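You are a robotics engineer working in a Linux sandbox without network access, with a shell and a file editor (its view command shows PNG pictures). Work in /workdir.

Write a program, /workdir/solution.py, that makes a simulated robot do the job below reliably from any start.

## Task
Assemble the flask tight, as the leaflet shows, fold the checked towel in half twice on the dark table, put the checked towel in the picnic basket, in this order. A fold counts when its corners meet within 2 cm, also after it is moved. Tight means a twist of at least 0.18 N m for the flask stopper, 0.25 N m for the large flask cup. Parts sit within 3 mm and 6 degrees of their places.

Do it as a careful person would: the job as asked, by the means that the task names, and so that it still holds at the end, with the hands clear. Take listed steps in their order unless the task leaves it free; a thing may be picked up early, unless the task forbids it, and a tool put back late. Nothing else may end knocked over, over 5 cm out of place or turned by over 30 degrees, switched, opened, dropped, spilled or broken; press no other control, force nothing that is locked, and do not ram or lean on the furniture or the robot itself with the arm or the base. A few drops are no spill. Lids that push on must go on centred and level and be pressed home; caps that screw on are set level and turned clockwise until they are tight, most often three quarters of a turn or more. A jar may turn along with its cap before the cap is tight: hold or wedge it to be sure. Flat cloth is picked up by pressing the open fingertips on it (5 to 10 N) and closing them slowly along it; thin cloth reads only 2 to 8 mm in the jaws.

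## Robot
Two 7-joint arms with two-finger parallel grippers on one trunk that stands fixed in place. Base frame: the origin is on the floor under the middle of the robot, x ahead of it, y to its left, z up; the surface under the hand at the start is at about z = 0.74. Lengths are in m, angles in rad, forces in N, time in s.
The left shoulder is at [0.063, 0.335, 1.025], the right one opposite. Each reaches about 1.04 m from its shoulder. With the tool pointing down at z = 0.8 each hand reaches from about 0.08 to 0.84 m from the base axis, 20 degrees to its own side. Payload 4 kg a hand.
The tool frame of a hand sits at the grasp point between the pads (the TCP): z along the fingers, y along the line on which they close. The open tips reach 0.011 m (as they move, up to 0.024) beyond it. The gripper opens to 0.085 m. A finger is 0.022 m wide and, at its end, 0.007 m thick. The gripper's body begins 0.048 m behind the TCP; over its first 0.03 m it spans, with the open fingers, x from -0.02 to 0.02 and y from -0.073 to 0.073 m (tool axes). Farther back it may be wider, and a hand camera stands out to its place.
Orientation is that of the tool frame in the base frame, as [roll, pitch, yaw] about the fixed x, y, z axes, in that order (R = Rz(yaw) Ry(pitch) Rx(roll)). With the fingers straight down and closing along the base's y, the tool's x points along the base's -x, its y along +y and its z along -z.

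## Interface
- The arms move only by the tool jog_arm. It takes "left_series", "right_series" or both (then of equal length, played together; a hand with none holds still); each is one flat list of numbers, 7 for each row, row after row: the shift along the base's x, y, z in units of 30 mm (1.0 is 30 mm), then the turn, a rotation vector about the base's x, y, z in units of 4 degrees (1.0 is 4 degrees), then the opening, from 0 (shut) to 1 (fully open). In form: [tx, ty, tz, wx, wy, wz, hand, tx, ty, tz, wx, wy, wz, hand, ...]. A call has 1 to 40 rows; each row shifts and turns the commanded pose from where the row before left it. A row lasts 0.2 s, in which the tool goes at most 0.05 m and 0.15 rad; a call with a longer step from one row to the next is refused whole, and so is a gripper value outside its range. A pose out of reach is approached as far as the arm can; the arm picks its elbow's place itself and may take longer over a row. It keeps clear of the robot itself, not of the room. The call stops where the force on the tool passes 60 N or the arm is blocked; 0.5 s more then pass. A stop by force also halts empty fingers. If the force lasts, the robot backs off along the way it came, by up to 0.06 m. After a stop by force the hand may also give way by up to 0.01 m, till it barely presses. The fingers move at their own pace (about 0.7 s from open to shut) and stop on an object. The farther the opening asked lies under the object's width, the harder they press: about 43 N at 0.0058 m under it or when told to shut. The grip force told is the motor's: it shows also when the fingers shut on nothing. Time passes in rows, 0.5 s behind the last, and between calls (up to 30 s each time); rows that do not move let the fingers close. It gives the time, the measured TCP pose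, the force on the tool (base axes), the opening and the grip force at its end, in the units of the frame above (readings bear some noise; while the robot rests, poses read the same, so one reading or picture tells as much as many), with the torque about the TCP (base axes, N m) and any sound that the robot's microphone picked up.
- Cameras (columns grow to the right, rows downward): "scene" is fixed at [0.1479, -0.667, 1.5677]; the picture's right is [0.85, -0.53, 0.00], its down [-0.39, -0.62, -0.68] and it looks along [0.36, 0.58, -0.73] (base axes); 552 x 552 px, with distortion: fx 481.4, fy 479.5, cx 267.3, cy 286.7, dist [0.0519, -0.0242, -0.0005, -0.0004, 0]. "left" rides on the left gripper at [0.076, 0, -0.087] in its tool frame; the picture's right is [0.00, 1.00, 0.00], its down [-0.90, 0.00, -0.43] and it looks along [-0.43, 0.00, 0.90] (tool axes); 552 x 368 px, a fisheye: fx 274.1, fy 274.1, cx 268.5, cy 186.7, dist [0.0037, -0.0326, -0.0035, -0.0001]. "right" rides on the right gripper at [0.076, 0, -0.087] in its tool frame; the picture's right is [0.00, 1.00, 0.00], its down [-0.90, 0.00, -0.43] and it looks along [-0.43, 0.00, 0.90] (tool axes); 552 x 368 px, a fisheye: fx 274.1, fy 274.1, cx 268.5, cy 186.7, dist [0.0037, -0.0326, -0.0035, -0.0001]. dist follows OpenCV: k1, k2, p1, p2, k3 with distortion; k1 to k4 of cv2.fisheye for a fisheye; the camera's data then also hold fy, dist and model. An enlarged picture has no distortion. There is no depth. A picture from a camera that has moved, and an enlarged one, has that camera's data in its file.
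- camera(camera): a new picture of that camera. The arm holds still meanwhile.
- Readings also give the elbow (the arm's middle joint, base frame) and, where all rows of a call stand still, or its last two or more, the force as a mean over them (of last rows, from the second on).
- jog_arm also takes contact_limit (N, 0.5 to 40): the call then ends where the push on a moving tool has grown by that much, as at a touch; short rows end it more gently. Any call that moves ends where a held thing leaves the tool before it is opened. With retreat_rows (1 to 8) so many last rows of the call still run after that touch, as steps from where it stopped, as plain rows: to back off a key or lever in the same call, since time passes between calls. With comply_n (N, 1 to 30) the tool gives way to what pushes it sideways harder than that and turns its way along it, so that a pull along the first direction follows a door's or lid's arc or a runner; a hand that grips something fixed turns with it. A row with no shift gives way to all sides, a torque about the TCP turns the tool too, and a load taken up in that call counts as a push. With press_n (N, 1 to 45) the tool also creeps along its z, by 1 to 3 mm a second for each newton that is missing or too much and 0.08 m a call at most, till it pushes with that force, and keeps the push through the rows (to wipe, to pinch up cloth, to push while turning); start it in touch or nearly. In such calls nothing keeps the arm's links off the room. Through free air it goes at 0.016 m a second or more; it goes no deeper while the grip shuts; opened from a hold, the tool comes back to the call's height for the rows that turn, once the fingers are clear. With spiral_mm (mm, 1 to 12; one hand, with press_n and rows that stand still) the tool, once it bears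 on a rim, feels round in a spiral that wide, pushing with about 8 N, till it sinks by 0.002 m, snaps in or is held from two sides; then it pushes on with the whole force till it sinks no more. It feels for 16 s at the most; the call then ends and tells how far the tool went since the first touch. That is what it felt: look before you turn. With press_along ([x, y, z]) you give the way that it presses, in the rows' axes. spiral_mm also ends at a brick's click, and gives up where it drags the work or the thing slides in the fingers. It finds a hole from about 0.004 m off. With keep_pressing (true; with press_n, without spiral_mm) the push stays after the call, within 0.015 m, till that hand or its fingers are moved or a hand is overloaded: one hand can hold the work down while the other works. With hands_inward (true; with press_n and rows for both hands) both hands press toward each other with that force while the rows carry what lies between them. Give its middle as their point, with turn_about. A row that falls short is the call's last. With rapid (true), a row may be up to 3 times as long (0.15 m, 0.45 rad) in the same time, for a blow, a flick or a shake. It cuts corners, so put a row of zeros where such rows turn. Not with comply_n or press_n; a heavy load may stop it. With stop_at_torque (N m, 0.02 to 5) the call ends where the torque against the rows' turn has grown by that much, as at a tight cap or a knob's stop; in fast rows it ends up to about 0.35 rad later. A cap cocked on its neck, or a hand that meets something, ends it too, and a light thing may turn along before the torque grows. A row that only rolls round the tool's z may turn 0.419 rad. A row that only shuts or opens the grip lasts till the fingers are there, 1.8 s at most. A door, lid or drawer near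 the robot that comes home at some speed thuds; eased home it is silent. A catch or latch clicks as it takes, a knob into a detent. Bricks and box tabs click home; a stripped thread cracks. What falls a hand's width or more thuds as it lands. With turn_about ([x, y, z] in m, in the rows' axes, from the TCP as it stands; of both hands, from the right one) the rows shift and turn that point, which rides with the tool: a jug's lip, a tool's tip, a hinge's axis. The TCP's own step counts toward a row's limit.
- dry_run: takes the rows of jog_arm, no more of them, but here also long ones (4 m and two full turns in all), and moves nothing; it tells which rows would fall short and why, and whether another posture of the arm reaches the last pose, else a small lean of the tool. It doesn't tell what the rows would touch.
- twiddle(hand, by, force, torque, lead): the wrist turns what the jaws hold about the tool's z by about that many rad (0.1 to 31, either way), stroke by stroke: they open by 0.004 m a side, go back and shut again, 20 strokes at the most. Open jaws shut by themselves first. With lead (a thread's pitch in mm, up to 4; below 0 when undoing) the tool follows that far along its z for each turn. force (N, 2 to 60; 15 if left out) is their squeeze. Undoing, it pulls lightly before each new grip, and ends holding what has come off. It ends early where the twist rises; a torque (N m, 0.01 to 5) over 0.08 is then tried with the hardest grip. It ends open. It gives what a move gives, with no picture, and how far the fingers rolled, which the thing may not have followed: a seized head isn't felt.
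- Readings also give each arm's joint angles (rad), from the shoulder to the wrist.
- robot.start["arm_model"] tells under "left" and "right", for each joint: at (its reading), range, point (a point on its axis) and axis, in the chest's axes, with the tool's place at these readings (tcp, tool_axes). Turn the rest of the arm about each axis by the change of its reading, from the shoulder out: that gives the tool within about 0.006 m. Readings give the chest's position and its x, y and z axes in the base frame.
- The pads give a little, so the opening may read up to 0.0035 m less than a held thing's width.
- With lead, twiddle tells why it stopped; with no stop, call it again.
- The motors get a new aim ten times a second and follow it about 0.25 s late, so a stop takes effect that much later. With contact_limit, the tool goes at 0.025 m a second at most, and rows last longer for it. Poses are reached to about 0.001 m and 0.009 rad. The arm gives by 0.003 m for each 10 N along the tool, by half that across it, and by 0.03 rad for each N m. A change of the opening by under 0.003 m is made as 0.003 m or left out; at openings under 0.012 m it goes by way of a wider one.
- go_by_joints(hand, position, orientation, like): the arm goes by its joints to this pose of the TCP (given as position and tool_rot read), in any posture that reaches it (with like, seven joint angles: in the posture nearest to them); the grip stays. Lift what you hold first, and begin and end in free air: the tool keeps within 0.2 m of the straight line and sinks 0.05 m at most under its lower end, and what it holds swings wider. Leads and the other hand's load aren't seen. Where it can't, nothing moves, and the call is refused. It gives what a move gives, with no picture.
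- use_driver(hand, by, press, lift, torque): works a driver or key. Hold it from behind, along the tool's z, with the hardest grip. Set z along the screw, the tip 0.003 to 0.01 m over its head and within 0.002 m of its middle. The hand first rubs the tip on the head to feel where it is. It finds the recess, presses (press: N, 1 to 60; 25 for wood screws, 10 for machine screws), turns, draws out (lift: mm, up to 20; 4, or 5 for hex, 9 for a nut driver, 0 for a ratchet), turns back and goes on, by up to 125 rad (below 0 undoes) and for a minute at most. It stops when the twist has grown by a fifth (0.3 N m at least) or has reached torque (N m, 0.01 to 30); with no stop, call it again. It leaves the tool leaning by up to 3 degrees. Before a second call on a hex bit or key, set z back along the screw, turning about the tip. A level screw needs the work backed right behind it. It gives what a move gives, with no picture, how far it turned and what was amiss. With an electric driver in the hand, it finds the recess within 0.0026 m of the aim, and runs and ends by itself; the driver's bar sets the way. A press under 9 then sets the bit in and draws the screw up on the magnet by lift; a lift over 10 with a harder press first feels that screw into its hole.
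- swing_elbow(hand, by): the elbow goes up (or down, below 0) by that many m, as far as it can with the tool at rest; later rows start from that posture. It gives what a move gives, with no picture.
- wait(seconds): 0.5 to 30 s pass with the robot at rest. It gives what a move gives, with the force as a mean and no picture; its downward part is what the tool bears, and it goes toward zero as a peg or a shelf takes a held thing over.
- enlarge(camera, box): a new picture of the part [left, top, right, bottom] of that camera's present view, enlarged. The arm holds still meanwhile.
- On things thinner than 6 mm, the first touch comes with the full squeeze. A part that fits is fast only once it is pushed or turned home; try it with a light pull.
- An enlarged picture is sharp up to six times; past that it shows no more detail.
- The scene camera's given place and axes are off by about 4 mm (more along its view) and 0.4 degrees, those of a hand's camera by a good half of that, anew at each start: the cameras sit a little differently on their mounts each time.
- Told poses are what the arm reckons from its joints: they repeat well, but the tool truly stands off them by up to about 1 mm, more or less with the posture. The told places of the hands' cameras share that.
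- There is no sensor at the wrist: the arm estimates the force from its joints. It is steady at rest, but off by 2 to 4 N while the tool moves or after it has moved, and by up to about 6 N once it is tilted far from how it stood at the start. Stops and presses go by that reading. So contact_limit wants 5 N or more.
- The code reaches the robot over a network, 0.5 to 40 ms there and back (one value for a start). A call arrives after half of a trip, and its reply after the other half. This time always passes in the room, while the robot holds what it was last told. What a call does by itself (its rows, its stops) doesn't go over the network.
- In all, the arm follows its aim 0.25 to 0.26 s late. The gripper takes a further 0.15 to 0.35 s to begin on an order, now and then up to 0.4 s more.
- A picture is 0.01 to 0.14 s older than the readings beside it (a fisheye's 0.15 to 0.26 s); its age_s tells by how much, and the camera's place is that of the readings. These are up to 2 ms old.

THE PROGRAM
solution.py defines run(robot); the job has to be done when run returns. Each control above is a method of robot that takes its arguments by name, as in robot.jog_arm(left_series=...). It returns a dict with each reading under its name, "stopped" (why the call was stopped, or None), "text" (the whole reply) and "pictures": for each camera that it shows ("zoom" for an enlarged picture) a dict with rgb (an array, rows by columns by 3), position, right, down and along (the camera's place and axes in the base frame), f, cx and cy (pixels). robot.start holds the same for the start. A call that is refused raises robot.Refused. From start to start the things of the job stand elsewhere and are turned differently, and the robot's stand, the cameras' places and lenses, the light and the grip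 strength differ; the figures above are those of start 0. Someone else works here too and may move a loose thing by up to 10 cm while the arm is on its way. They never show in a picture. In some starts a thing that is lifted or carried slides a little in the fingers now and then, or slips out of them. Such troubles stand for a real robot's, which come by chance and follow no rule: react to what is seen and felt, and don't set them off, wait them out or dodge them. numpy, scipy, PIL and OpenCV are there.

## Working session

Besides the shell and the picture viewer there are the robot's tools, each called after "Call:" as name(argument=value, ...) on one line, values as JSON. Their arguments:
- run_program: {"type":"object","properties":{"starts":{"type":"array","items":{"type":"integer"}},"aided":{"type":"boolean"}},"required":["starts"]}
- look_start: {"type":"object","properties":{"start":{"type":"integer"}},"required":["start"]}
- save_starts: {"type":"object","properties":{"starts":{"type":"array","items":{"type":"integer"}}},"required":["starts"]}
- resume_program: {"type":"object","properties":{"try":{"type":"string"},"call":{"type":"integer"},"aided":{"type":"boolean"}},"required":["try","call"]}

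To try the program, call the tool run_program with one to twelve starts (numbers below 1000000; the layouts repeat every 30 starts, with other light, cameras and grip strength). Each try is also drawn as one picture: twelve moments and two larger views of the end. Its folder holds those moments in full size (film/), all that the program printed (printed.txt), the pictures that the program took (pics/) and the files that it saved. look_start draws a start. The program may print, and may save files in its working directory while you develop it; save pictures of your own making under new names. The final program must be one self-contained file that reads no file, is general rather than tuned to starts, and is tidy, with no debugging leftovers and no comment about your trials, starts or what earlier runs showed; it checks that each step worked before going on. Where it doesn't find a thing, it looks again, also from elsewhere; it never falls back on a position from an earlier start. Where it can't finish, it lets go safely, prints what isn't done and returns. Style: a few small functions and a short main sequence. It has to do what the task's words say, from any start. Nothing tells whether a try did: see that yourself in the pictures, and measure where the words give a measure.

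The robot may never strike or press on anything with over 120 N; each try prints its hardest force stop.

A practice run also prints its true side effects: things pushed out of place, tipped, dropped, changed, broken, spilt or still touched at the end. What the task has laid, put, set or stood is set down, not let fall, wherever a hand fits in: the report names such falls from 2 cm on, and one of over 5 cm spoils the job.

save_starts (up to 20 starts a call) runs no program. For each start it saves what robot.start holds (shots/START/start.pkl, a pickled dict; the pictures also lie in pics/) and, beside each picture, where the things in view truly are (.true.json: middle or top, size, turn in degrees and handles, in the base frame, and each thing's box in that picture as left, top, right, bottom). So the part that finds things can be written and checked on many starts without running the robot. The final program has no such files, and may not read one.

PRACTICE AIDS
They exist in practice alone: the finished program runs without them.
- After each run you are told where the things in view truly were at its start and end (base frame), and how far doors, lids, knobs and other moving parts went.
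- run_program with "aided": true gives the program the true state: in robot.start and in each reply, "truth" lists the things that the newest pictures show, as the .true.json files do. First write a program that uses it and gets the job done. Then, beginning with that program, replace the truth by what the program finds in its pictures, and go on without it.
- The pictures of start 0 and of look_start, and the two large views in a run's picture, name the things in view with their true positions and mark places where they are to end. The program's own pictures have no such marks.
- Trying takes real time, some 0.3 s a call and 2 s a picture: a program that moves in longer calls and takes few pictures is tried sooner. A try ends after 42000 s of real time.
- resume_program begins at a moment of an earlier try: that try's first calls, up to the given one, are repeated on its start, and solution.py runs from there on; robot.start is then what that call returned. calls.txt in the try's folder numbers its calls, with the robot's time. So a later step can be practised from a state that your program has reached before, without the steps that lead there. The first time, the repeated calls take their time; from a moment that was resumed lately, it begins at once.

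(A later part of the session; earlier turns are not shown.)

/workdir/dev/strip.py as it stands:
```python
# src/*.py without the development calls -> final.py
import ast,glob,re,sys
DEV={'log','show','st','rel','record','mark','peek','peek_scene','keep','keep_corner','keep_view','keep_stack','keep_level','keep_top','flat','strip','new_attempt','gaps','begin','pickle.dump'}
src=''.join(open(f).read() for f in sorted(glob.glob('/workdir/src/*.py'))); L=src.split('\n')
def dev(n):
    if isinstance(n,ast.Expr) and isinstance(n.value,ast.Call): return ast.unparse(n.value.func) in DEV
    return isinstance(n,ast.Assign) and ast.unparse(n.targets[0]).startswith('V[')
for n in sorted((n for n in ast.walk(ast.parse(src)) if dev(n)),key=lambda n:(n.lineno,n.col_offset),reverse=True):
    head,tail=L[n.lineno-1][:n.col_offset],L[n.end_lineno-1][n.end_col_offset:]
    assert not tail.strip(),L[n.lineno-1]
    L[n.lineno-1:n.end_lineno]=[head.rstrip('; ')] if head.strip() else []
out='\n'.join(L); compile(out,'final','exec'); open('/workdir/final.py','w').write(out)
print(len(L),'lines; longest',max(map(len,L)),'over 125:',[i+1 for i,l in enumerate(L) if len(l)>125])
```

```bash
cd /workdir && python3 dev/strip.py && python3 dev/names.py final.py; wc final.py; awk 'length>125' final.py | wc -l; sed -n 1,400p final.py
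```

```text
2199 lines; longest 134 over 125: [147, 555, 593, 895, 927, 1359, 1435, 1702, 1859, 2055]
undefined []
unused [] []
  2198  13726 110279 final.py
10
"""Assemble the tea flask, fold the checked towel twice and lay it in the picnic basket."""
from collections import namedtuple
from contextlib import suppress

import cv2
import numpy as np
from scipy import ndimage, optimize
from scipy.spatial.transform import Rotation

TABLE = 0.74                                # height of the table top
STAND = 0.16                                # how far the robot's own stand reaches ahead
JAWS = 0.085                                # widest opening
LENS = np.array([0.076, 0.0, -0.087])       # hand camera in the tool frame
PALM = 0.047                                # from the TCP back to the gripper's body
UPPER, FORE = 0.421, 0.314                  # lengths of upper arm and forearm
UP = np.array([0.0, 0.0, 1.0])
FLIP = np.diag([1.0, -1.0, -1.0])


class Failure(Exception):
    """A step could not be done."""


class Mishap(Failure):
    """A step went wrong, but is worth another try."""


# ---------------------------------------------------------------- geometry

def at(xy, height):
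    """The point that lies so high above the table."""
    return np.array([xy[0], xy[1], TABLE + height])


def heading(angle):
    return np.array([np.cos(angle), np.sin(angle)])


def bearing(vector):
    return np.arctan2(vector[1], vector[0])


def wrap(angle):
    return (angle + np.pi) % (2 * np.pi) - np.pi


def length(vector):
    return np.linalg.norm(vector, axis=-1)


def unit(vector):
    return vector / length(vector)


def slant(ray):
    """How far a ray runs along x and y for each unit that it rises."""
    return ray[:2] / ray[2]


def tool_axes(attitude):
    """Tool frame for (yaw, pitch, roll). At zero it points down with its camera on the +x side;
    pitch swings the fingertips toward the camera's side, roll swings them to the left of it."""
    yaw, pitch, roll = attitude
    return Rotation.from_euler("ZYX", [yaw, -pitch, roll]).as_matrix() @ FLIP


def tip_reach(width):
    """How far the fingertips stand beyond the TCP at this opening."""
    return np.sqrt(0.0575 ** 2 - (width / 2 - 0.0052) ** 2) - 0.0333


# ---------------------------------------------------------------- arms

class Arm:
    """One arm with its gripper and camera; both arms share one dict of readings."""

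    def __init__(self, robot, side, readings):
        self.robot, self.side, self.readings = robot, side, readings
        self.winding = -1 if side == "left" else 1
        self.shoulder = np.array([0.06, -0.33 * self.winding, 1.025])
        self.width = min(self.opening, JAWS)
        self.lens_error, self.lens_offset = np.zeros(3), np.zeros(3)
        self.load = self.wood = None
        self.lens = self.picture()
        self.lens_axes = {name: self.axes.T @ self.lens[name] for name in ("right", "down", "along")}
        self.resync()

    def read(self, name):
        return np.array(self.readings[f"{self.side}_{name}"])

    @property
    def position(self):
        return self.read("position")

    @property
    def axes(self):
        return Rotation.from_euler("xyz", self.read("tool_rot")).as_matrix()

    @property
    def opening(self):
        return float(self.read("opening"))

    @property
    def clock(self):
        return self.readings["clock"]

    def call(self, control, **arguments):
        try:
            reply = getattr(self.robot, control)(**arguments)
        except self.robot.Refused as refusal:
            raise Mishap(f"{control} was refused: {refusal}") from refusal
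        self.readings.update(reply)
        return reply

    def resync(self):
        """Take the measured pose as the commanded one, with the yaw wound as the last joint is."""
        yaw, pitch, roll = Rotation.from_matrix(self.axes @ FLIP).as_euler("ZYX")
        wrist = self.position - 0.31 * self.axes[:, 2]
        wound = bearing(wrist - self.read("elbow")) + self.winding * self.read("joint angles")[6]
        self.aim = self.position
        self.attitude = np.array([wound + wrap(yaw - wound), -pitch, roll])

    def posture(self, position, attitude, margin=0.0):
        """The joint angles for a pose with the elbow straight up, or None if it is too near or too far."""
        axes = tool_axes(attitude)
        span = position - 0.31 * axes[:, 2] - self.shoulder
        reach = length(span)
        if not 0.245 + margin < reach < 0.735 - margin:
            return None
        lean = np.arccos(span[2] / reach) - np.arccos((reach ** 2 + UPPER ** 2 - FORE ** 2) / (2 * UPPER * reach))
        bend = np.arccos((reach ** 2 - UPPER ** 2 - FORE ** 2) / (2 * UPPER * FORE))
        forearm = Rotation.from_euler("ZY", [bearing(span), lean + bend])
        roll, flex, spin = (forearm.inv() * Rotation.from_matrix(axes @ np.diag([-1, -1, 1]))).as_euler("ZYZ")
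        if abs(roll) > np.pi / 2:
            roll, flex, spin = wrap(roll + np.pi), -flex, wrap(spin + np.pi)
        return np.array([bearing(span) * self.winding, lean, 0, bend, -roll * self.winding, flex, -spin * self.winding])

    def reaches(self, position, attitude, margin=0.015):
        """Whether the arm gets to this pose with some play left in its joints."""
        joints = self.posture(position, attitude, margin)
        return joints is not None and abs(joints[5]) < 1.95 and abs(attitude[0] - joints[0] * self.winding) < 2.7

    def swing(self, position, attitude):
        """Go by the joints to a pose in free air, or just above it, ending with the elbow up; True if that worked."""
        for goal in (position + rise * UP for rise in (0, 0.02, 0.04) if self.reaches(position + rise * UP, attitude, 0)):
            try:
                reply = self.call("go_by_joints", hand=self.side, position=goal.tolist(), like=self.posture(goal, attitude).tolist(),
                                  orientation=Rotation.from_matrix(tool_axes(attitude)).as_euler("xyz").tolist())
            except Mishap:
                continue
            self.aim, self.attitude = goal, np.array(attitude)
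            if reply["stopped"]:
                self.resync()
            return not reply["stopped"]
        return False

    def rows(self, poses, widths=None):
        """Rows of jog_arm that lead through these (position, attitude) poses."""
        rows, here, axes = [], self.aim, tool_axes(self.attitude)
        for (position, attitude), width in zip(poses, widths or [self.width] * len(poses)):
            turned = tool_axes(attitude)
            turn = Rotation.from_matrix(turned @ axes.T).as_rotvec(degrees=True)
            rows += [*(position - here) / 0.03, *turn / 4, width / JAWS]
            here, axes = position, turned
        return [float(value) for value in rows]

    def line(self, position=None, attitude=None, step=0.04, count=None, start=None):
        """Evenly spaced poses from the present (or the given) pose to another."""
        here, held = start or (self.aim, self.attitude)
        position = here if position is None else np.asarray(position, float)
        attitude = held if attitude is None else np.asarray(attitude, float)
        count = count or int(max(length(position - here) / step, np.abs(attitude - held).sum() / 0.14)) + 1
        return [(here + (position - here) * k / count, held + (attitude - held) * k / count)
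                for k in range(1, count + 1)]

    def go(self, position=None, attitude=None, step=0.04, pause=0, **options):
        poses = self.line(position, attitude, step)
        return play({self: poses + poses[-1:] * pause}, **options)

    def grip(self, width):
        self.width = float(np.clip(width, 0, JAWS))
        return self.go()

    def settle(self, position, attitude):
        """Go to a pose and trim away what the joints' friction leaves over."""
        self.go(position, attitude, pause=1)
        for _ in range(4):
            miss = position - self.position
            lean = Rotation.from_matrix(tool_axes(attitude) @ self.axes.T).as_rotvec()
            if length(miss[:2]) < 0.0004 and length(lean[:2]) < 0.005:
                break
            row = [*0.7 * miss / 0.03, *0.5 * np.degrees(lean) / 4, self.width / JAWS]
            self.call("jog_arm", **{f"{self.side}_series": [float(value) for value in row]})

    def corrected(self, view):
        """A picture with its camera placed as calibrated, and in line with the arm's own reading but for noise."""
        self.lens_offset += 0.3 * (view["position"] - self.position - self.axes @ LENS - self.lens_offset)
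        offset = self.lens_offset - self.lens_offset.clip(-0.0003, 0.0003)
        return dict(view, position=view["position"] - offset - self.axes @ self.lens_error)

    def picture(self):
        return self.corrected(self.call("camera", camera=self.side)["pictures"][self.side])

    def close_up(self, centre, radius):
        """An enlarged picture of the level disc around this point."""
        camera = dict(self.lens, position=self.position + self.axes @ LENS,
                      **{name: self.axes @ axis for name, axis in self.lens_axes.items()})
        outline = project(camera, centre + radius * SPOKES)
        box = np.clip([outline.min(0), outline.max(0)], 0, camera["rgb"].shape[1::-1]).ravel()
        return self.corrected(self.call("enlarge", camera=self.side, box=[int(v) for v in box])["pictures"]["zoom"])


def play(paths, **options):
    """Move one arm or both through their poses; True if all of them were reached."""
    count = max(map(len, paths.values()))
    paths = {arm: poses + poses[-1:] * (count - len(poses)) for arm, poses in paths.items()}
    for first in range(0, count, 40):
        part = {arm: poses[first:first + 40] for arm, poses in paths.items()}
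        series = {f"{arm.side}_series": arm.rows(poses) for arm, poses in part.items()}
        reply = next(iter(paths)).call("jog_arm", **series, **options)
        arrived = not reply["stopped"] and "out of reach" not in reply["text"]
        for arm, poses in part.items():
            arm.aim, arm.attitude = poses[-1]
            if not arrived or "press_n" in options:
                arm.resync()
        if not arrived:
            return False
    return True


# ---------------------------------------------------------------- pictures

SPOKES = np.array([[*heading(angle), 0] for angle in np.linspace(0, 2 * np.pi, 72, endpoint=False)])


def project(camera, points):
    """Pixel (column, row) of base-frame points."""
    offset = np.asarray(points) - camera["position"]
    x, y, z = (offset @ camera[name] for name in ("right", "down", "along"))
    if camera.get("model") == "fisheye":
        off_axis = np.hypot(x, y) + 1e-9
        angle = np.arctan2(off_axis, z)
        scale = angle * np.polyval([*camera["dist"][::-1], 1], angle ** 2) / off_axis
    else:
        scale = 1 / np.maximum(z, 1e-6)
    return np.stack([camera["cx"] + camera["f"] * x * scale,
                     camera["cy"] + camera.get("fy", camera["f"]) * y * scale], -1)


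def sample(camera, points, image=None):
    """What the picture (or an image of the same view) shows at a 2-d array of points."""
    image = camera["rgb"] if image is None else image
    pixels = project(camera, points).astype(np.float32)
    return cv2.remap(image.astype(np.float32), pixels, None, cv2.INTER_LINEAR, borderMode=cv2.BORDER_REPLICATE)


def rim_contrast(camera, centre, radii):
    """For each radius, how strongly the colour changes across that circle, all the way round."""
    polar = np.sqrt(sample(camera, centre + SPOKES[:, None] * radii[:, None]))
    return length(np.gradient(cv2.GaussianBlur(polar, (7, 1), 1.3), axis=1).mean(0))


def fit_rims(camera, guess, rims, span=0.006):
    """Centre of the level concentric rims near the guess, and how clear they are."""
    def contrast(shift, pitch):
        radii = np.arange(min(rims) - 0.0012, max(rims) + 0.0012, pitch)
        profile = rim_contrast(camera, guess + np.append(shift, 0) / 1000, radii)
        return sum(profile[np.abs(radii - rim) < 0.0007].max() for rim in rims)

    steps = np.arange(-span, span + 1e-6, 0.001) * 1000
    rough = max((np.array([x, y]) for x in steps for y in steps), key=lambda shift: contrast(shift, 0.0004))
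    simplex = rough + [[0, 0], [0.5, 0], [0, 0.5]]
    best = optimize.minimize(lambda shift: -contrast(shift, 0.0001), rough, method="Nelder-Mead",
                             options={"initial_simplex": simplex, "xatol": 0.02, "fatol": 1e-3})
    return guess + np.append(best.x, 0) / 1000, -best.fun


def in_view(camera, points):
    """Which points a hand camera sees past its open fingers."""
    column, row = np.moveaxis(project(camera, points), -1, 0)
    u, v = (column - camera["cx"]) / camera["f"], (row - camera["cy"]) / camera["f"]
    return (np.hypot(u, v) < 0.93) & (row > 1) & (v < 0.5) & ((v < 0.11) | (np.abs(u) < 0.26))


def tones(rgb, wood):
    """Log lightness, redness and blueness, each against the table's colour."""
    red, green, blue = np.moveaxis(np.log((rgb + 4.0) / (wood + 4.0)), -1, 0)
    return np.stack([green, red - green, blue - green], -1).astype(np.float32)


def wood_colour(camera):
    """The table's colour in this picture."""
    pixels = camera["rgb"][::3, ::3].reshape(-1, 3).astype(float) + 1
    red, green, blue = pixels.T
    brown = (red > 1.25 * green) & (red < 1.65 * green) & (green > 1.2 * blue) & (green < 1.7 * blue) & (red > 45)
    return np.median(pixels[brown] if brown.sum() > 200 else pixels, axis=0)


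def blend(views, points, feature=lambda image: image):
    """The tones (or a feature of them) at a 2-d array of points, mostly from the pictures that look steeply on them."""
    total, weight = 0, 1e-9
    for view in views:
        rays = view["position"] - points
        share = (in_view(view, points) * (rays[..., 2] / length(rays)) ** 4)[..., None]
        total += share * feature(tones(sample(view, points), wood_colour(view)))
        weight += share
    return total / weight


def edginess(image):
    """The log strength of the clearest edge near each cell."""
    image = cv2.GaussianBlur(image * np.float32([0.6, 1.5, 1]), (0, 0), 1)
    edges = length(np.concatenate(np.gradient(image, axis=(0, 1)), -1))
    return np.log(cv2.dilate(edges, disc(2)) + 0.005)[..., None]


def annulus(inner, outer, pitch):
    """A filter that takes the mean between two radii."""
    steps = np.arange(-round(outer / pitch) - 1, round(outer / pitch) + 2) * pitch
    radius = np.hypot(*np.meshgrid(steps, steps))
    weights = np.clip(np.minimum(radius - inner, outer - radius) / pitch + 0.5, 0, 1)
    return (weights / weights.sum()).astype(np.float32)


def disc(radius):
    return cv2.getStructuringElement(cv2.MORPH_ELLIPSE, (2 * radius + 1, 2 * radius + 1))


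class Grid:
    """Square cells over a stretch of the table; the first index runs along x."""

    def __init__(self, low, high, pitch):
        self.low, self.pitch = np.array(low, float), pitch
        self.xy = np.stack(np.meshgrid(*(np.arange(a, b, pitch) for a, b in zip(low, high)), indexing="ij"), -1)
        self.shape = self.xy.shape[:2]

    def level(self, height):
        return np.dstack([self.xy, np.full(self.shape, TABLE + height)])

    def places(self, cells):
        """Where these cells lie, given in OpenCV's order."""
        return self.low + cells.reshape(-1, 2)[:, ::-1] * self.pitch

    def lookup(self, values, xy):
        index = np.moveaxis((np.asarray(xy)[..., :2] - self.low) / self.pitch, -1, 0)
        return ndimage.map_coordinates(values, index.reshape(2, -1), order=1, mode="nearest").reshape(index.shape[1:])


def hull(mask):
    """The filled convex hull of a mask."""
    filled = np.zeros(mask.shape, np.uint8)
    if mask.any():
        cv2.fillConvexPoly(filled, cv2.convexHull(cv2.findNonZero(mask.astype(np.uint8))), 1)
    return filled > 0


def blobs(mask):
    """The connected pieces of a mask, largest first."""
    labels, count = ndimage.label(mask)
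    sizes = np.bincount(labels.ravel())[1:]
    return [labels == index + 1 for index in np.argsort(-sizes)[:20]] if count else []


def largest(mask):
    if not mask.any():
        raise Mishap("a picture did not show what it should")
    return blobs(mask)[0]


def morph(mask, operation, radius):
    return cv2.morphologyEx(mask.astype(np.uint8), operation, disc(radius)) > 0


def peaks(grid, score, least, count):
    """The places of the highest separate peaks of a score."""
    cells = np.argwhere((score == ndimage.maximum_filter(score, round(0.04 / grid.pitch))) & (score > least))
    cells = sorted(map(tuple, cells), key=lambda cell: -score[cell])[:count]
    return [grid.xy[cell] for cell in cells]


# ---------------------------------------------------------------- the flask's parts

# Sizes in m. radius: of the outline; waist: where the pads take it, so far (hold) under its top;
# hole, rim: radii of the top face; tone: that face's colour, as tones() gives it; clear: the least contrast of its rims;
# seat: height of the part's foot in the finished flask; thread: how far it screws down to that.
Part = namedtuple("Part", "name radius waist hold hole rim height tone clear seat thread")
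FLASK = Part("tea flask", 0.0303, 0.0234, 0.028, 0.0148, 0.0176, 0.162, (0.55, -0.32, 0.29), 0.27, 0.000, 0)
SLEEVE = Part("cork sleeve", 0.0303, 0.0303, 0.008, 0.0273, 0.0303, 0.060, (0.25, -0.04, -0.05), 0.25, 0.030, 0)
BAND = Part("grip band", 0.0303, 0.0303, 0.010, 0.0273, 0.0303, 0.018, (0.42, -0.08, -0.65), 0.3, 0.090, 0)
RING = Part("shoulder ring", 0.0282, 0.0282, 0.008, 0.0239, 0.0282, 0.010, (0.15, 0.20, -0.12), 0.3, 0.130, 0)
INFUSER = Part("leaf infuser", 0.0173, 0.0173, 0.005, 0.0109, 0.0173, 0.050, (0.70, -0.31, 0.31), 0.45, 0.120, 0)
SEAL = Part("stopper seal", 0.0174, 0.0174, 0.007, 0.0079, 0.0174, 0.012, (-0.30, 0.65, 0.23), 0.4, 0.167, 0)
STOPPER = Part("flask stopper", 0.0174, 0.0174, 0.011, 0, 0.0172, 0.023, (-0.15, -0.28, 0.29), 0.4, 0.170, 0.006)
SMALL_CUP = Part("small flask cup", 0.0222, 0.0222, 0.020, 0, 0.0219, 0.048, (0.95, -0.32, 0.28), 0.7, 0.150, 0)
LARGE_CUP = Part("large flask cup", 0.0270, 0.0270, 0.020, 0, 0.0267, 0.062, (0.20, -0.65, 0.14), 0.15, 0.140, 0.0045)
PARTS = (SLEEVE, BAND, RING, INFUSER, SEAL, STOPPER, SMALL_CUP, LARGE_CUP)
TWISTS = {STOPPER.name: 0.3, LARGE_CUP.name: 0.4}       # N m; well over what counts as tight
LEAD = 0.003                                # pitch of both threads
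TONE_WEIGHTS = np.array([0.4, 1.5, 1.0], np.float32)
```

```bash
cd /workdir && sed -n 400,900p final.py
```

```text
# A part that has fallen over. hue: the redness and blueness of its side; light: the range of its lightness;
# profile: (radius, height) from the foot up; grip: the (radius, height) where it is taken;
# tilts: the angles from upright at which it may have come to rest.
Shape = namedtuple("Shape", "hue light profile grip tilts")
LYING, UPSIDE_DOWN = np.pi / 2, np.pi
SHAPES = {
    FLASK.name: Shape((-0.6, 0.06), (-3, 3), ((0.0295, 0), (0.0295, 0.03), (0.026, 0.03), (0.026, 0.13)),
                      (0.0267, 0.085), (LYING,)),
    SLEEVE.name: Shape((-0.02, -0.15), (-0.8, 3), ((0.0303, 0), (0.0303, 0.06)), (0.0303, 0.03), (LYING,)),
    BAND.name: Shape((-0.06, -0.7), (-0.8, 3), ((0.0303, 0), (0.0303, 0.018)), (0.0303, 0.009), (LYING,)),
    RING.name: Shape((0.22, -0.18), (-0.8, 3), ((0.0282, 0), (0.0282, 0.01)), (0.0282, 0.005), (LYING,)),
    INFUSER.name: Shape((-0.27, 0.23), (-3, 3), ((0.014, 0), (0.014, 0.042), (0.0173, 0.042), (0.0173, 0.05)),
                        (0.0173, 0.044), (LYING - 0.1, UPSIDE_DOWN)),
    SEAL.name: Shape((0.6, 0.2), (-3, 0.3), ((0.0095, 0), (0.0095, 0.005), (0.0174, 0.005), (0.0174, 0.012)),
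                     (0.0174, 0.007), (LYING, UPSIDE_DOWN)),
    STOPPER.name: Shape((-0.25, 0.24), (-3, -0.1), ((0.007, 0), (0.007, 0.007), (0.0174, 0.007), (0.0174, 0.023)),
                        (0.0174, 0.015), (0.6, LYING, UPSIDE_DOWN)),
    SMALL_CUP.name: Shape((-0.27, 0.22), (-0.3, 3), ((0.0222, 0), (0.0222, 0.048)), (0.0222, 0.024), (LYING, UPSIDE_DOWN)),
    LARGE_CUP.name: Shape((-0.6, 0.06), (-3, 3), ((0.027, 0), (0.027, 0.062)), (0.027, 0.031), (LYING, UPSIDE_DOWN))}


def rims_of(part):
    return [radius for radius in (part.hole, part.rim) if radius]


def stray(image, part):
    """How far these tones lie from that of the part's top."""
    return length((image - np.float32(part.tone)) * TONE_WEIGHTS)


def likeness(part, image, pitch):
    """For each cell of a level view in tones, how much it looks like the middle of the part's top."""
    def mean(values, inner, outer):
        return cv2.filter2D(values, -1, annulus(inner, outer, pitch))

    radius = 0.022 if part is FLASK else part.rim
    inner = part.hole + 0.0007 if part.hole else -1
    face = mean(image, inner, radius - 0.0007)
    contrast = [length(face - mean(image, radius + 0.002, radius + 0.006))]
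    if part.hole:
        contrast.append(length(face - mean(image, part.hole - 0.005, part.hole - 0.001)))
    contrast = np.minimum(np.mean(contrast, 0), 2 * np.min(contrast, 0)).clip(0, 0.6 if part.hole else 0.3)
    return contrast - 2 * mean(stray(image, part), inner, radius - 0.0007)


def candidates(part, views, on_table):
    """The likeliest places of an upright part in these hand pictures, best first."""
    grid = Grid((0.2, -0.8), (0.95, 0.85), 0.002)
    total, weight = np.zeros(grid.shape), np.zeros(grid.shape)
    points = grid.level(part.height)
    for view in views:
        row, column = ((view["position"][:2] - grid.low) / grid.pitch).astype(int)
        window = np.s_[max(row - 140, 0):row + 140, max(column - 130, 0):max(column + 130, 1)]
        seen = cv2.erode(in_view(view, points[window]).astype(np.uint8), disc(int(part.radius / grid.pitch)),
                         borderValue=0)
        rays = view["position"] - points[window]
        share = seen * (rays[..., 2] / length(rays)) ** 6
        total[window] += share * likeness(part, tones(sample(view, points[window]), wood_colour(view)), grid.pitch)
        weight[window] += share
    return peaks(grid, np.where((weight > 0.05) & on_table(grid.xy), total / (weight + 1e-9), -9), -0.6, 3)


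def hue_share(image, shape):
    """From 0 for the table to 1 where these tones are those of the part's side."""
    ratio = (image[..., 1] + 1j * image[..., 2]) / complex(*shape.hue)
    lit = (shape.light[0] < image[..., 0]) & (image[..., 0] < shape.light[1])
    return np.float32(lit * np.clip(2.2 * (ratio.real - 0.48), 0, 1) * np.clip(3 - 4.5 * np.abs(np.angle(ratio)), 0, 1))


def extent(part):
    """How far a part reaches from its middle."""
    return np.hypot(part.radius, part.height / 2)


def fallen_candidates(part, views, on_table):
    """The likeliest places of a part that may lie any way up, best first."""
    grid, blur = Grid((0.2, -0.8), (0.95, 0.85), 0.003), extent(part) / 0.006
    share = hue_share(blend(views, grid.level(part.radius)), SHAPES[part.name])
    score = ndimage.gaussian_filter(share, blur) - ndimage.gaussian_filter(share, 2 * blur)
    return peaks(grid, score * on_table(grid.xy), 0.06, 3)


def grip_height(shape, tilt):
    """How high above the table a part's grip lies when it rests at this tilt."""
    return max(radius * np.sin(tilt) - (height - shape.grip[1]) * np.cos(tilt) for radius, height in shape.profile)


def silhouette(lens, grid, shape, grip, tilt, toward):
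    """The cells of the table that a part hides from the lens, with its grip at this point and tilted that way."""
    axes = Rotation.from_euler("ZY", [toward, tilt]).as_matrix()
    rays = np.array([grip + (radius * SPOKES + (height - shape.grip[1]) * UP) @ axes.T - lens
                     for radius, height in shape.profile])
    circles = ((lens + rays * (TABLE - lens[2]) / rays[..., 2:])[..., 1::-1] - grid.low[::-1]) / grid.pitch
    mask = np.zeros(grid.shape, np.uint8)
    for pair in zip(circles, circles[1:]):
        cv2.fillConvexPoly(mask, cv2.convexHull(np.int32(16 * np.vstack(pair))), 1, shift=4)
    return mask > 0


def fit_silhouette(camera, wood, part, xy):
    """(merit, xy of the grip, tilt, toward) for the resting pose near xy that best explains a close-up."""
    shape, lens, play_cells = SHAPES[part.name], camera["position"], max(30, int(700 * extent(part)))
    grid = Grid(xy - 1.3 * extent(part) - 0.035, xy + 1.3 * extent(part) + 0.035, 0.0007)
    share = hue_share(tones(sample(camera, grid.level(0), cv2.blur(camera["rgb"], (3, 3))), wood), shape)
    fits = []
    for tilt in shape.tilts:
        height = grip_height(shape, tilt)
        for toward in [0] if tilt == UPSIDE_DOWN else np.arange(0, 2 * np.pi, 0.0025 / extent(part)):
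            grip = xy + (shape.grip[1] - shape.profile[-1][1] / 2) * np.sin(tilt) * heading(toward)
            mask = silhouette(lens, grid, shape, at(grip, height), tilt, toward)[(slice(play_cells, -play_cells),) * 2]
            inner, outer = mask & ~morph(mask, cv2.MORPH_ERODE, 4), morph(mask, cv2.MORPH_DILATE, 4) & ~mask
            response = cv2.matchTemplate(share, np.float32(inner / inner.sum() - outer / outer.sum()), cv2.TM_CCORR)
            shift = (np.array(cv2.minMaxLoc(response)[3][::-1]) - play_cells) * grid.pitch
            fits.append((response.max(), grip + shift * (1 - height / (lens[2] - TABLE)), tilt, toward))
    return max(fits, key=lambda fit: fit[0])


# ---------------------------------------------------------------- the table

# tilt: from upright, or None if that is not known; toward: the bearing to which a tilted thing's top points
Thing = namedtuple("Thing", "xy part tilt toward", defaults=(0, 0))
BASKET = (0.29, 0.205, 0.055)               # its length, width and height
BASKET_FLOOR = 0.005                        # how thick its floor is


def thing_axis(thing):
    """A thing's part, its place, and its axis as seen from above."""
    return thing.part, thing.xy, np.sin(thing.tilt or 0) * heading(thing.toward)


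def basket_inset(offsets, angle):
    """How far inside the basket's outline these offsets from its middle lie, if its long side has this bearing."""
    return (np.divide(BASKET[:2], 2) - np.abs(offsets @ np.transpose([heading(angle), heading(angle + np.pi / 2)]))).min(-1)


def front_edge(views, about, ys):
    """Where the table's near edge runs, given roughly that and the ys of its bare cells."""
    grid = Grid((about - 0.03, np.percentile(ys, 20)), (about + 0.03, np.percentile(ys, 80)), 0.002)
    redness = np.median(blend(views, grid.level(0))[..., 1], 1)
    return grid.xy[np.argmax(np.gradient(ndimage.gaussian_filter1d(redness, 1))), 0, 0]


class Table:
    """What stands where: the top's edges, leaflets, low clutter, and loose things as upright cylinders."""

    def __init__(self, views):
        self.grid = grid = Grid((0.1, -1.1), (1.05, 0.95), 0.005)
        points, x = grid.level(0), grid.xy[..., 0]
        seen = np.array([in_view(view, points) for view in views])
        light, red, blue = np.moveaxis([tones(sample(view, points), wood_colour(view)) for view in views], -1, 0)
        wood = seen & (np.abs(light + 0.05) < 0.45) & (np.abs(red + 0.04) < 0.11) & (np.abs(blue - 0.04) < 0.12)
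        grey = seen & (red < -0.17) & (blue > 0.12)
        self.bare = morph(wood.sum(0) > 0.25 * seen.sum(0), cv2.MORPH_OPEN, 1)
        top = largest(morph(self.bare, cv2.MORPH_OPEN, 3))
        self.front, self.back = front_edge(views, np.percentile(x[top], 0.2), grid.xy[top][:, 1]), np.percentile(x[top], 99.8)
        self.top = hull(largest(morph(self.bare, cv2.MORPH_OPEN, 1)))
        paper = (grey.sum(0) > 0.5 * seen.sum(0)) & ~self.bare & (x > self.front) & (x < self.back - 0.01)
        self.tall, self.walls, self.basket = np.zeros(grid.shape, bool), np.zeros(grid.shape, bool), None
        for sheet in blobs(morph(morph(paper, cv2.MORPH_CLOSE, 1), cv2.MORPH_OPEN, 3)):
            if sheet.sum() > 150 and x[sheet].max() > self.back - 0.1 and x[sheet].min() > self.front + 0.15:
                self.tall |= hull(sheet)
        self.to_tall, self.things = self.distances(self.tall), {}
        self.parts = {part.name: part for part in (FLASK, *PARTS)}
        edges = blend(views, Grid(grid.low, grid.xy[-1, -1] + 0.001, grid.pitch / 2).level(0.005), edginess)[::2, ::2, 0]
        busy = (edges > np.median(edges[top]) + 0.9) & (x > self.front + 0.015) & (x < self.back - 0.025)
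        self.set_clutter(morph(ndimage.binary_fill_holes(busy), cv2.MORPH_ERODE, 1))

    def distances(self, mask):
        return ndimage.distance_transform_edt(~mask) * self.grid.pitch

    def set_clutter(self, mask):
        self.clutter, self.to_clutter = mask, self.distances(mask | self.tall)

    def set_basket(self, basket):
        """Note where the basket stands; its walls count as clutter."""
        others, self.basket = self.clutter & ~self.walls, basket
        self.walls = self.in_basket(self.grid.xy) & ~self.in_basket(self.grid.xy, 0.012)
        self.set_clutter(others | self.walls)

    def in_basket(self, xy, inset=0.0):
        return basket_inset(xy - self.basket[0], self.basket[1]) > inset

    def wipe(self, xy, radius):
        """Strike a loose thing's own traces from the clutter."""
        away = length(self.grid.xy - xy)
        labels, _ = ndimage.label(self.clutter)
        for label in set(labels[away < radius]) - {0}:
            trace = labels == label
            self.set_clutter(self.clutter & ~(trace if away[trace].max() < radius + 0.06 else away < radius + 0.025))

    def holds(self, xy):
        """Whether a thing could stand at these places."""
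        return ((self.grid.lookup(1.0 * self.top, xy) > 0.5) & (xy[..., 0] > self.front + 0.01) & (xy[..., 0] < self.back - 0.01)
                & (self.grid.lookup(self.to_tall, xy) > 0.01))

    def apart(self, xy, but=()):
        """How far these places lie from the nearest loose thing's middle."""
        return np.min([np.ones(np.shape(xy)[:-1])] + [length(xy - thing.xy) for name, thing in self.things.items()
                                                      if name not in but], 0)

    def room(self, centres, radii, but=(), slack=0):
        """The least gap between these balls and everything that stands on the table, give or take the slack."""
        xy, height = centres[..., :2], centres[..., 2] - TABLE
        foot = xy - np.multiply.outer(height.clip(0, 0.29), [0.24, 0])        # leaflets lean back
        sides = [(self.grid.lookup(self.to_tall, foot), 0.29), (self.back + 0.03 - xy[..., 0], 9),
                 (self.grid.lookup(self.to_clutter, xy) - slack, 0.075)]
        for part, middle, axis in (thing_axis(thing) for name, thing in self.things.items() if name not in but):
            along = np.clip((xy - middle) @ axis, -part.height / 2, part.height / 2)
            sides.append((length(xy - middle - np.multiply.outer(along, axis)) - part.radius - slack,
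                          max(part.height * (1 - length(axis)), 2 * part.radius * length(axis))))
        gaps = [np.hypot(np.maximum(across, 0), np.maximum(height - top, 0)) for across, top in sides]
        return (np.min(gaps, 0) - radii).min(-1)

    def spots(self, name, near, apart):
        """Free places for a loose thing, best first: so far from the others, and near this place."""
        xy = self.grid.xy[::3, ::3].reshape(-1, 2)
        xy = xy[(xy[:, 0] > self.front + 0.07) & (xy[:, 0] < self.back - 0.05) & self.holds(xy - [0, 0.1])
                & (self.grid.lookup(self.to_clutter, xy) > 0.055)]
        gap = self.apart(xy, [name])
        order = np.argsort(0.1 * length(xy - near) - np.minimum(gap, apart))
        return xy[order][gap[order] > 0.07]


def hand_balls(position, attitude, width, load=None):
    """Balls that cover the hand and its load."""
    pad = width / 2
    paired = [(0, pad + 0.004, 0.008, 0.012), (0, pad + 0.012, -0.018, 0.015), (0, 0.052, -0.058, 0.022),
              (0.076, 0.02, -0.1, 0.03)]
    balls = paired + [(x, -y, z, radius) for x, y, z, radius in paired]
    balls = np.array(balls + [(0, 0, -z, 0.045) for z in (0.1, 0.15, 0.2, 0.25, 0.31)])
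    centres, radii = position + balls[:, :3] @ tool_axes(attitude).T, balls[:, 3]
    if load:
        radius = load.part.radius
        centres, radii = np.vstack([centres, position - UP * (load.hang - radius / 2)]), np.append(radii, radius)
    return centres, radii


def hand_room(table, poses, width, load=None, but=(), slack=0):
    return min(table.room(*hand_balls(*pose, width, load), but, slack) for pose in poses)


def draw_in(arm, position, attitude):
    """The place nearest to this one, at its height, that the arm reaches in this attitude."""
    outward = np.append(heading(bearing(position - 0.31 * tool_axes(attitude)[:, 2] - arm.shoulder)), 0)
    for shift in sorted(np.arange(-0.3, 0.15, 0.01), key=abs):
        if arm.reaches(position + shift * outward, attitude, 0.008):
            return position + shift * outward
    return position


def elbow_astray(arm):
    return abs(arm.read("joint angles")[2]) > 0.3


def unwind(arm):
    """If an empty arm has strayed from its usual posture, bring it back to that high over the table."""
    if elbow_astray(arm) and not arm.load and arm.width > 0:
        attitude = np.array([bearing(arm.aim - arm.shoulder), 0.2, 0])
        arm.swing(draw_in(arm, at(arm.aim, max(arm.aim[2] - TABLE, 0.32)), attitude), attitude)


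def travel(arm, table, position, attitude, pause=0):
    """Go up, across and down to a pose, clear of everything on the way; a load is kept as low as that allows."""
    def clear_height(place, held):
        def merit(height):
            pose = draw_in(arm, at(place, height), held), held
            return min(hand_room(table, [pose], arm.width, arm.load, slack=0.025 if arm.load else 0.1), 0.02)

        return max(np.arange(floor, max(floor + 0.01, 0.5), 0.02), key=lambda height: merit(height) - 0.001 * height)

    ends = arm.aim[2] - TABLE, position[2] - TABLE
    floor = max(min(ends), 0.025 + arm.load.hang) if arm.load else max(ends)
    across = [(arm.aim, arm.attitude)] + arm.line([*position[:2], arm.aim[2]], attitude, 0.035)
    heights = ndimage.maximum_filter1d([clear_height(*pose) for pose in across], 3 if arm.load else 999)
    route = [(draw_in(arm, at(place, height), held), held) for (place, held), height in zip(across, heights)]
    poses = []
    for pose in route + [(position, attitude)]:
        poses += arm.line(*pose, step=0.036 if arm.load else 0.045, start=poses[-1] if poses else None)
    if not play({arm: poses + poses[-1:] * pause}):
        unwind(arm)
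        raise Mishap(f"the {arm.side} arm was stopped on its way")


def best_attitude(arm, table, poses_of, width, pitches=(0,), but=(), yaws=np.arange(-3.6, 3.6, 0.15)):
    """(room, attitude) in which the arm reaches all positions of poses_of(attitude) with the most room."""
    choices = []
    for pitch in pitches:
        for yaw in yaws:
            attitude = np.array([yaw, pitch, 0])
            poses = [(position, attitude) for position in poses_of(attitude)]
            if all(arm.reaches(*pose) for pose in poses):
                room = hand_room(table, poses, width, but=but)
                twist = abs(yaw - bearing(poses[0][0] - arm.shoulder))
                choices.append((min(room, 0.025) - 0.002 * twist - 0.03 * abs(pitch), room, attitude))
    return max(choices, key=lambda choice: choice[0])[1:] if choices else (-1, None)


def rest_pose(arm):
    return np.array([0.42, 1.45 * arm.shoulder[1], 1.12]), np.array([0, 0.1, 0])


def rest(arm, table):
    """Park the arm high up on its own side, with its elbow up."""
    if length(arm.aim - rest_pose(arm)[0]) > 0.001:
        travel(arm, table, *rest_pose(arm))
    if elbow_astray(arm):
        arm.swing(*rest_pose(arm))


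def rest_both(arms, table):
    for arm in arms:
        rest(arm, table)


def get_ready(arms):
    """Bring both arms from any start to their resting places."""
    play({arm: arm.line([0.42, arm.aim[1], 1.15]) for arm in arms})
    for arm in arms:
        arm.swing(*rest_pose(arm))


def survey(arms):
    """Hand pictures of the whole table, in three rows."""
    views = []
    for x, pitch, order in [(0.64, 0.5, 1), (0.5, 0.35, -1), (0.43, -0.15, 1)]:
        for sideways in [(0.6, -0.2), (0.4, -0.4), (0.2, -0.6), (0.0, -0.75)][::order]:
            paths = {arm: arm.line([x, y, 1.08], (0, pitch, 0)) for arm, y in zip(arms, sideways)}
            play({arm: poses + poses[-1:] * 3 for arm, poses in paths.items()})
            views += [arm.picture() for arm in arms]
    for index, arm in enumerate(arms):
        arm.wood = np.median([wood_colour(view) for view in views[index::2]], 0)
    return views


def find_basket(views):
    """The middle of the wicker basket and the bearing of its long side, by its rim; None if that isn't seen."""
    def best_place(angle):
        inset = basket_inset(offsets, angle)
        wall, beyond = (np.exp(-((inset - middle) / 0.003) ** 2) for middle in (0.005, -0.005))
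        _, contrast, _, cell = cv2.minMaxLoc(cv2.filter2D(yellow, -1, wall / wall.sum() - beyond / beyond.sum()))
        return contrast, grid.places(np.array(cell))[0], angle

    grid, offsets = Grid((0.15, -1.15), (0.95, 0.15), 0.003), 0.003 * np.dstack(np.mgrid[-65:66, -65:66])
    yellow = np.clip(-blend(views, grid.level(BASKET[2]))[..., 1:].sum(-1), 0, 0.3)
    contrast, *basket = max(map(best_place, np.arange(-1.5, 1.5, 0.015)), key=lambda match: match[0])
    return basket if contrast > 0.08 else None


# ---------------------------------------------------------------- finding and carrying parts

Load = namedtuple("Load", "part hang")      # hang: the TCP's height above the part's foot
LEANS = (0, 0.2, 0.35, 0.5, 0.65)           # pitches that take a hand beyond its upright reach


def lens_over(point, attitude, distance=0.187):
    """Where the TCP stands when the hand camera is straight above this point."""
    return point + distance * UP - tool_axes(attitude) @ LENS


def measure(arm, thing):
    """The thing, placed exactly by its top face as seen from above; None if it doesn't stand upright about there."""
    part, top = thing.part, at(thing.xy, thing.part.height)
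    picture = arm.close_up(top, part.rim + 0.016)
    centre, contrast = fit_rims(picture, top, rims_of(part), 0.009)
    face = sample(picture, (centre + max((part.hole + part.rim) / 2, part.rim - 0.003) * SPOKES)[None])
    unlike = np.percentile(stray(tones(face, arm.wood), part), 80)
    plain = np.arange(max(part.hole + 0.0014, 0.004), part.rim - 0.0014, 0.0002)
    rings = rim_contrast(picture, centre, plain).max() if len(plain) > 10 else 0
    if contrast < part.clear * len(rims_of(part)) or unlike > 0.65 or rings > 0.36 and thing.tilt != 0:
        return None
    return Thing(centre[:2], part)


def examine(arm, thing):
    """How a thing that was dropped stands or lies, as seen from above; None if it isn't about there."""
    picture = arm.close_up(at(thing.xy, thing.part.radius), extent(thing.part) + 0.03)
    merit, xy, tilt, toward = fit_silhouette(picture, arm.wood, thing.part, thing.xy)
    fallen = Thing(xy, thing.part, tilt, toward) if merit > 0.27 else None
    return measure(arm, fallen if fallen and tilt == UPSIDE_DOWN else thing) or fallen


def look_around(arm, table, thing, wide):
    """Likely places of a thing, from new pictures near where it was or over a wide stretch of the table.
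    One that was dropped is not sought where something else stood before."""
    views, name = [], thing.part.name
    for x in (table.front + 0.14, table.back - 0.14) if wide else thing.xy[:1]:
        for sideways in (-0.3, -0.1, 0.1, 0.3) if wide else (-0.09, 0, 0.09):
            target = at((x, thing.xy[1] + sideways), 0)
            attitude = np.array([bearing(target - arm.shoulder) / 2, 0.2, 0])
            travel(arm, table, draw_in(arm, lens_over(target, attitude, 0.44), attitude), attitude, pause=3)
            views.append(arm.picture())

    def free(xy):
        was_bare = table.grid.lookup(table.to_clutter, xy) > 0.004
        return (table.holds(xy) & (table.apart(xy, [name]) > 0.03) & (was_bare | (thing.tilt == 0))
                & (length(xy - thing.xy) < (0.6 if wide else 0.2)))

    upright = candidates(thing.part, views, free)
    if thing.tilt == 0:
        return upright
    fallen = fallen_candidates(thing.part, views, free)
    return fallen[:1] + upright[:1] + fallen[1:] + upright[1:]


def locate(arm, table, name):
    """Look straight down on a thing and note how it stands; search for it if it isn't there."""
    last = table.things[name]
    for search in (None, "near", "wide", "wide"):
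        for xy in look_around(arm, table, last, search == "wide") if search else [last.xy] * (last.tilt == 0):
            table.things[name] = guess = last._replace(xy=xy)
            top = at(xy, last.part.height)
            room, attitude = best_attitude(arm, table, lambda pose: [lens_over(top, pose)], arm.width, LEANS)
            if room > 0:
                travel(arm, table, lens_over(top, attitude), attitude, pause=3)
                thing = measure(arm, guess) if last.tilt == 0 else examine(arm, guess)
                if thing:
                    table.things[name] = thing
                    return thing
        table.things[name] = last = last._replace(tilt=None) if search == "wide" else last
    raise Failure(f"the {name} is nowhere to be seen")


def grasp_point(thing, attitude):
    """Where the TCP stands to hold a thing by its top."""
    part = thing.part
    tips = at(thing.xy, max(part.height - part.hold, 0.002 + 0.011 * np.sin(attitude[1])))
    return tips - tip_reach(2 * part.waist) * tool_axes(attitude)[:, 2]


def open_width(part):
    return min(2 * part.waist + 0.022, JAWS)


def grasp_attitude(arm, table, thing, pitch=0, **choice):
    """The best attitude with this pitch in which the arm can take or leave a thing, or None."""
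    def poses_of(attitude):
        return [grasp_point(thing, attitude) + lift * UP for lift in (0, 0.05)]

    room, attitude = best_attitude(arm, table, poses_of, open_width(thing.part), [pitch], [thing.part.name], **choice)
    return attitude if room > 0.003 else None


def holds(arm):
    return abs(arm.opening - 2 * arm.load.part.waist) < 0.004


def pick(arm, table, thing, attitude):
    """Take hold of a thing that was just located."""
    name, grasp = thing.part.name, grasp_point(thing, attitude)
    arm.width = open_width(thing.part)
    travel(arm, table, grasp + (thing.part.hold + 0.012) * UP, attitude)
    if not arm.go(grasp + 0.001 * UP, contact_limit=9):
        raise Mishap(f"the fingers met something beside the {name}")
    arm.settle(grasp, attitude)
    arm.grip(0)
    arm.load = Load(thing.part, grasp[2] - TABLE)
    del table.things[name]
    if not holds(arm):
        raise Mishap(f"the fingers missed the {name}")


def let_go(arm):
    """Open the fingers and draw them up off the load."""
    part, arm.load = arm.load.part, None
    arm.grip(min(2 * part.waist + 0.016, JAWS))
    arm.go(arm.aim + (part.hold + 0.01) * UP)


def lower(arm, table, xy, attitude):
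    """Carry the load to this place and lower it till it touches the table."""
    stand = grasp_point(Thing(xy, arm.load.part), attitude)
    travel(arm, table, stand + 0.025 * UP, attitude)
    arm.go(stand - 0.003 * UP, contact_limit=6)


def put_down(arm, table, spots):
    """Stand the load on the first of these places that the arm can get to."""
    part = arm.load.part
    for xy in spots:
        attitude = grasp_attitude(arm, table, Thing(xy, part), arm.attitude[1])
        if attitude is not None:
            lower(arm, table, xy, attitude)
            table.things[part.name] = Thing(xy, part)
            return let_go(arm)
    raise Failure(f"there is no room for the {part.name}")


def turning_place(arm, table, name, pitches, heights):
    """A free place, and a yaw with which the hand can swing from the first pitch and height to the second there."""
    stations = [*zip(pitches, heights)] + [(pitch, max(heights) + 0.04) for pitch in np.linspace(*pitches, 4)]
    choices = []
    for xy in table.spots(name, arm.aim[:2], 0.14):
        for yaw in bearing(xy - arm.shoulder[:2]) + np.outer([1.6, 1.9, 1.3, 2.2, 1, 0.6, 0.2], [1, -1]).ravel():
            poses = [(at(xy, height), np.array([yaw, pitch, 0])) for pitch, height in stations]
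            if all(arm.reaches(*pose) and arm.posture(*pose)[5] > 0.3 and abs(arm.posture(*pose)[6]) < 2.6 for pose in poses):
                choices.append((hand_room(table, poses, 2 * arm.load.part.waist + 0.02), xy, yaw))
                if choices[-1][0] > 0.005:
                    return xy, yaw
    room, *place = max(choices, key=lambda choice: choice[0], default=[-1])
    if room < -0.012:
```

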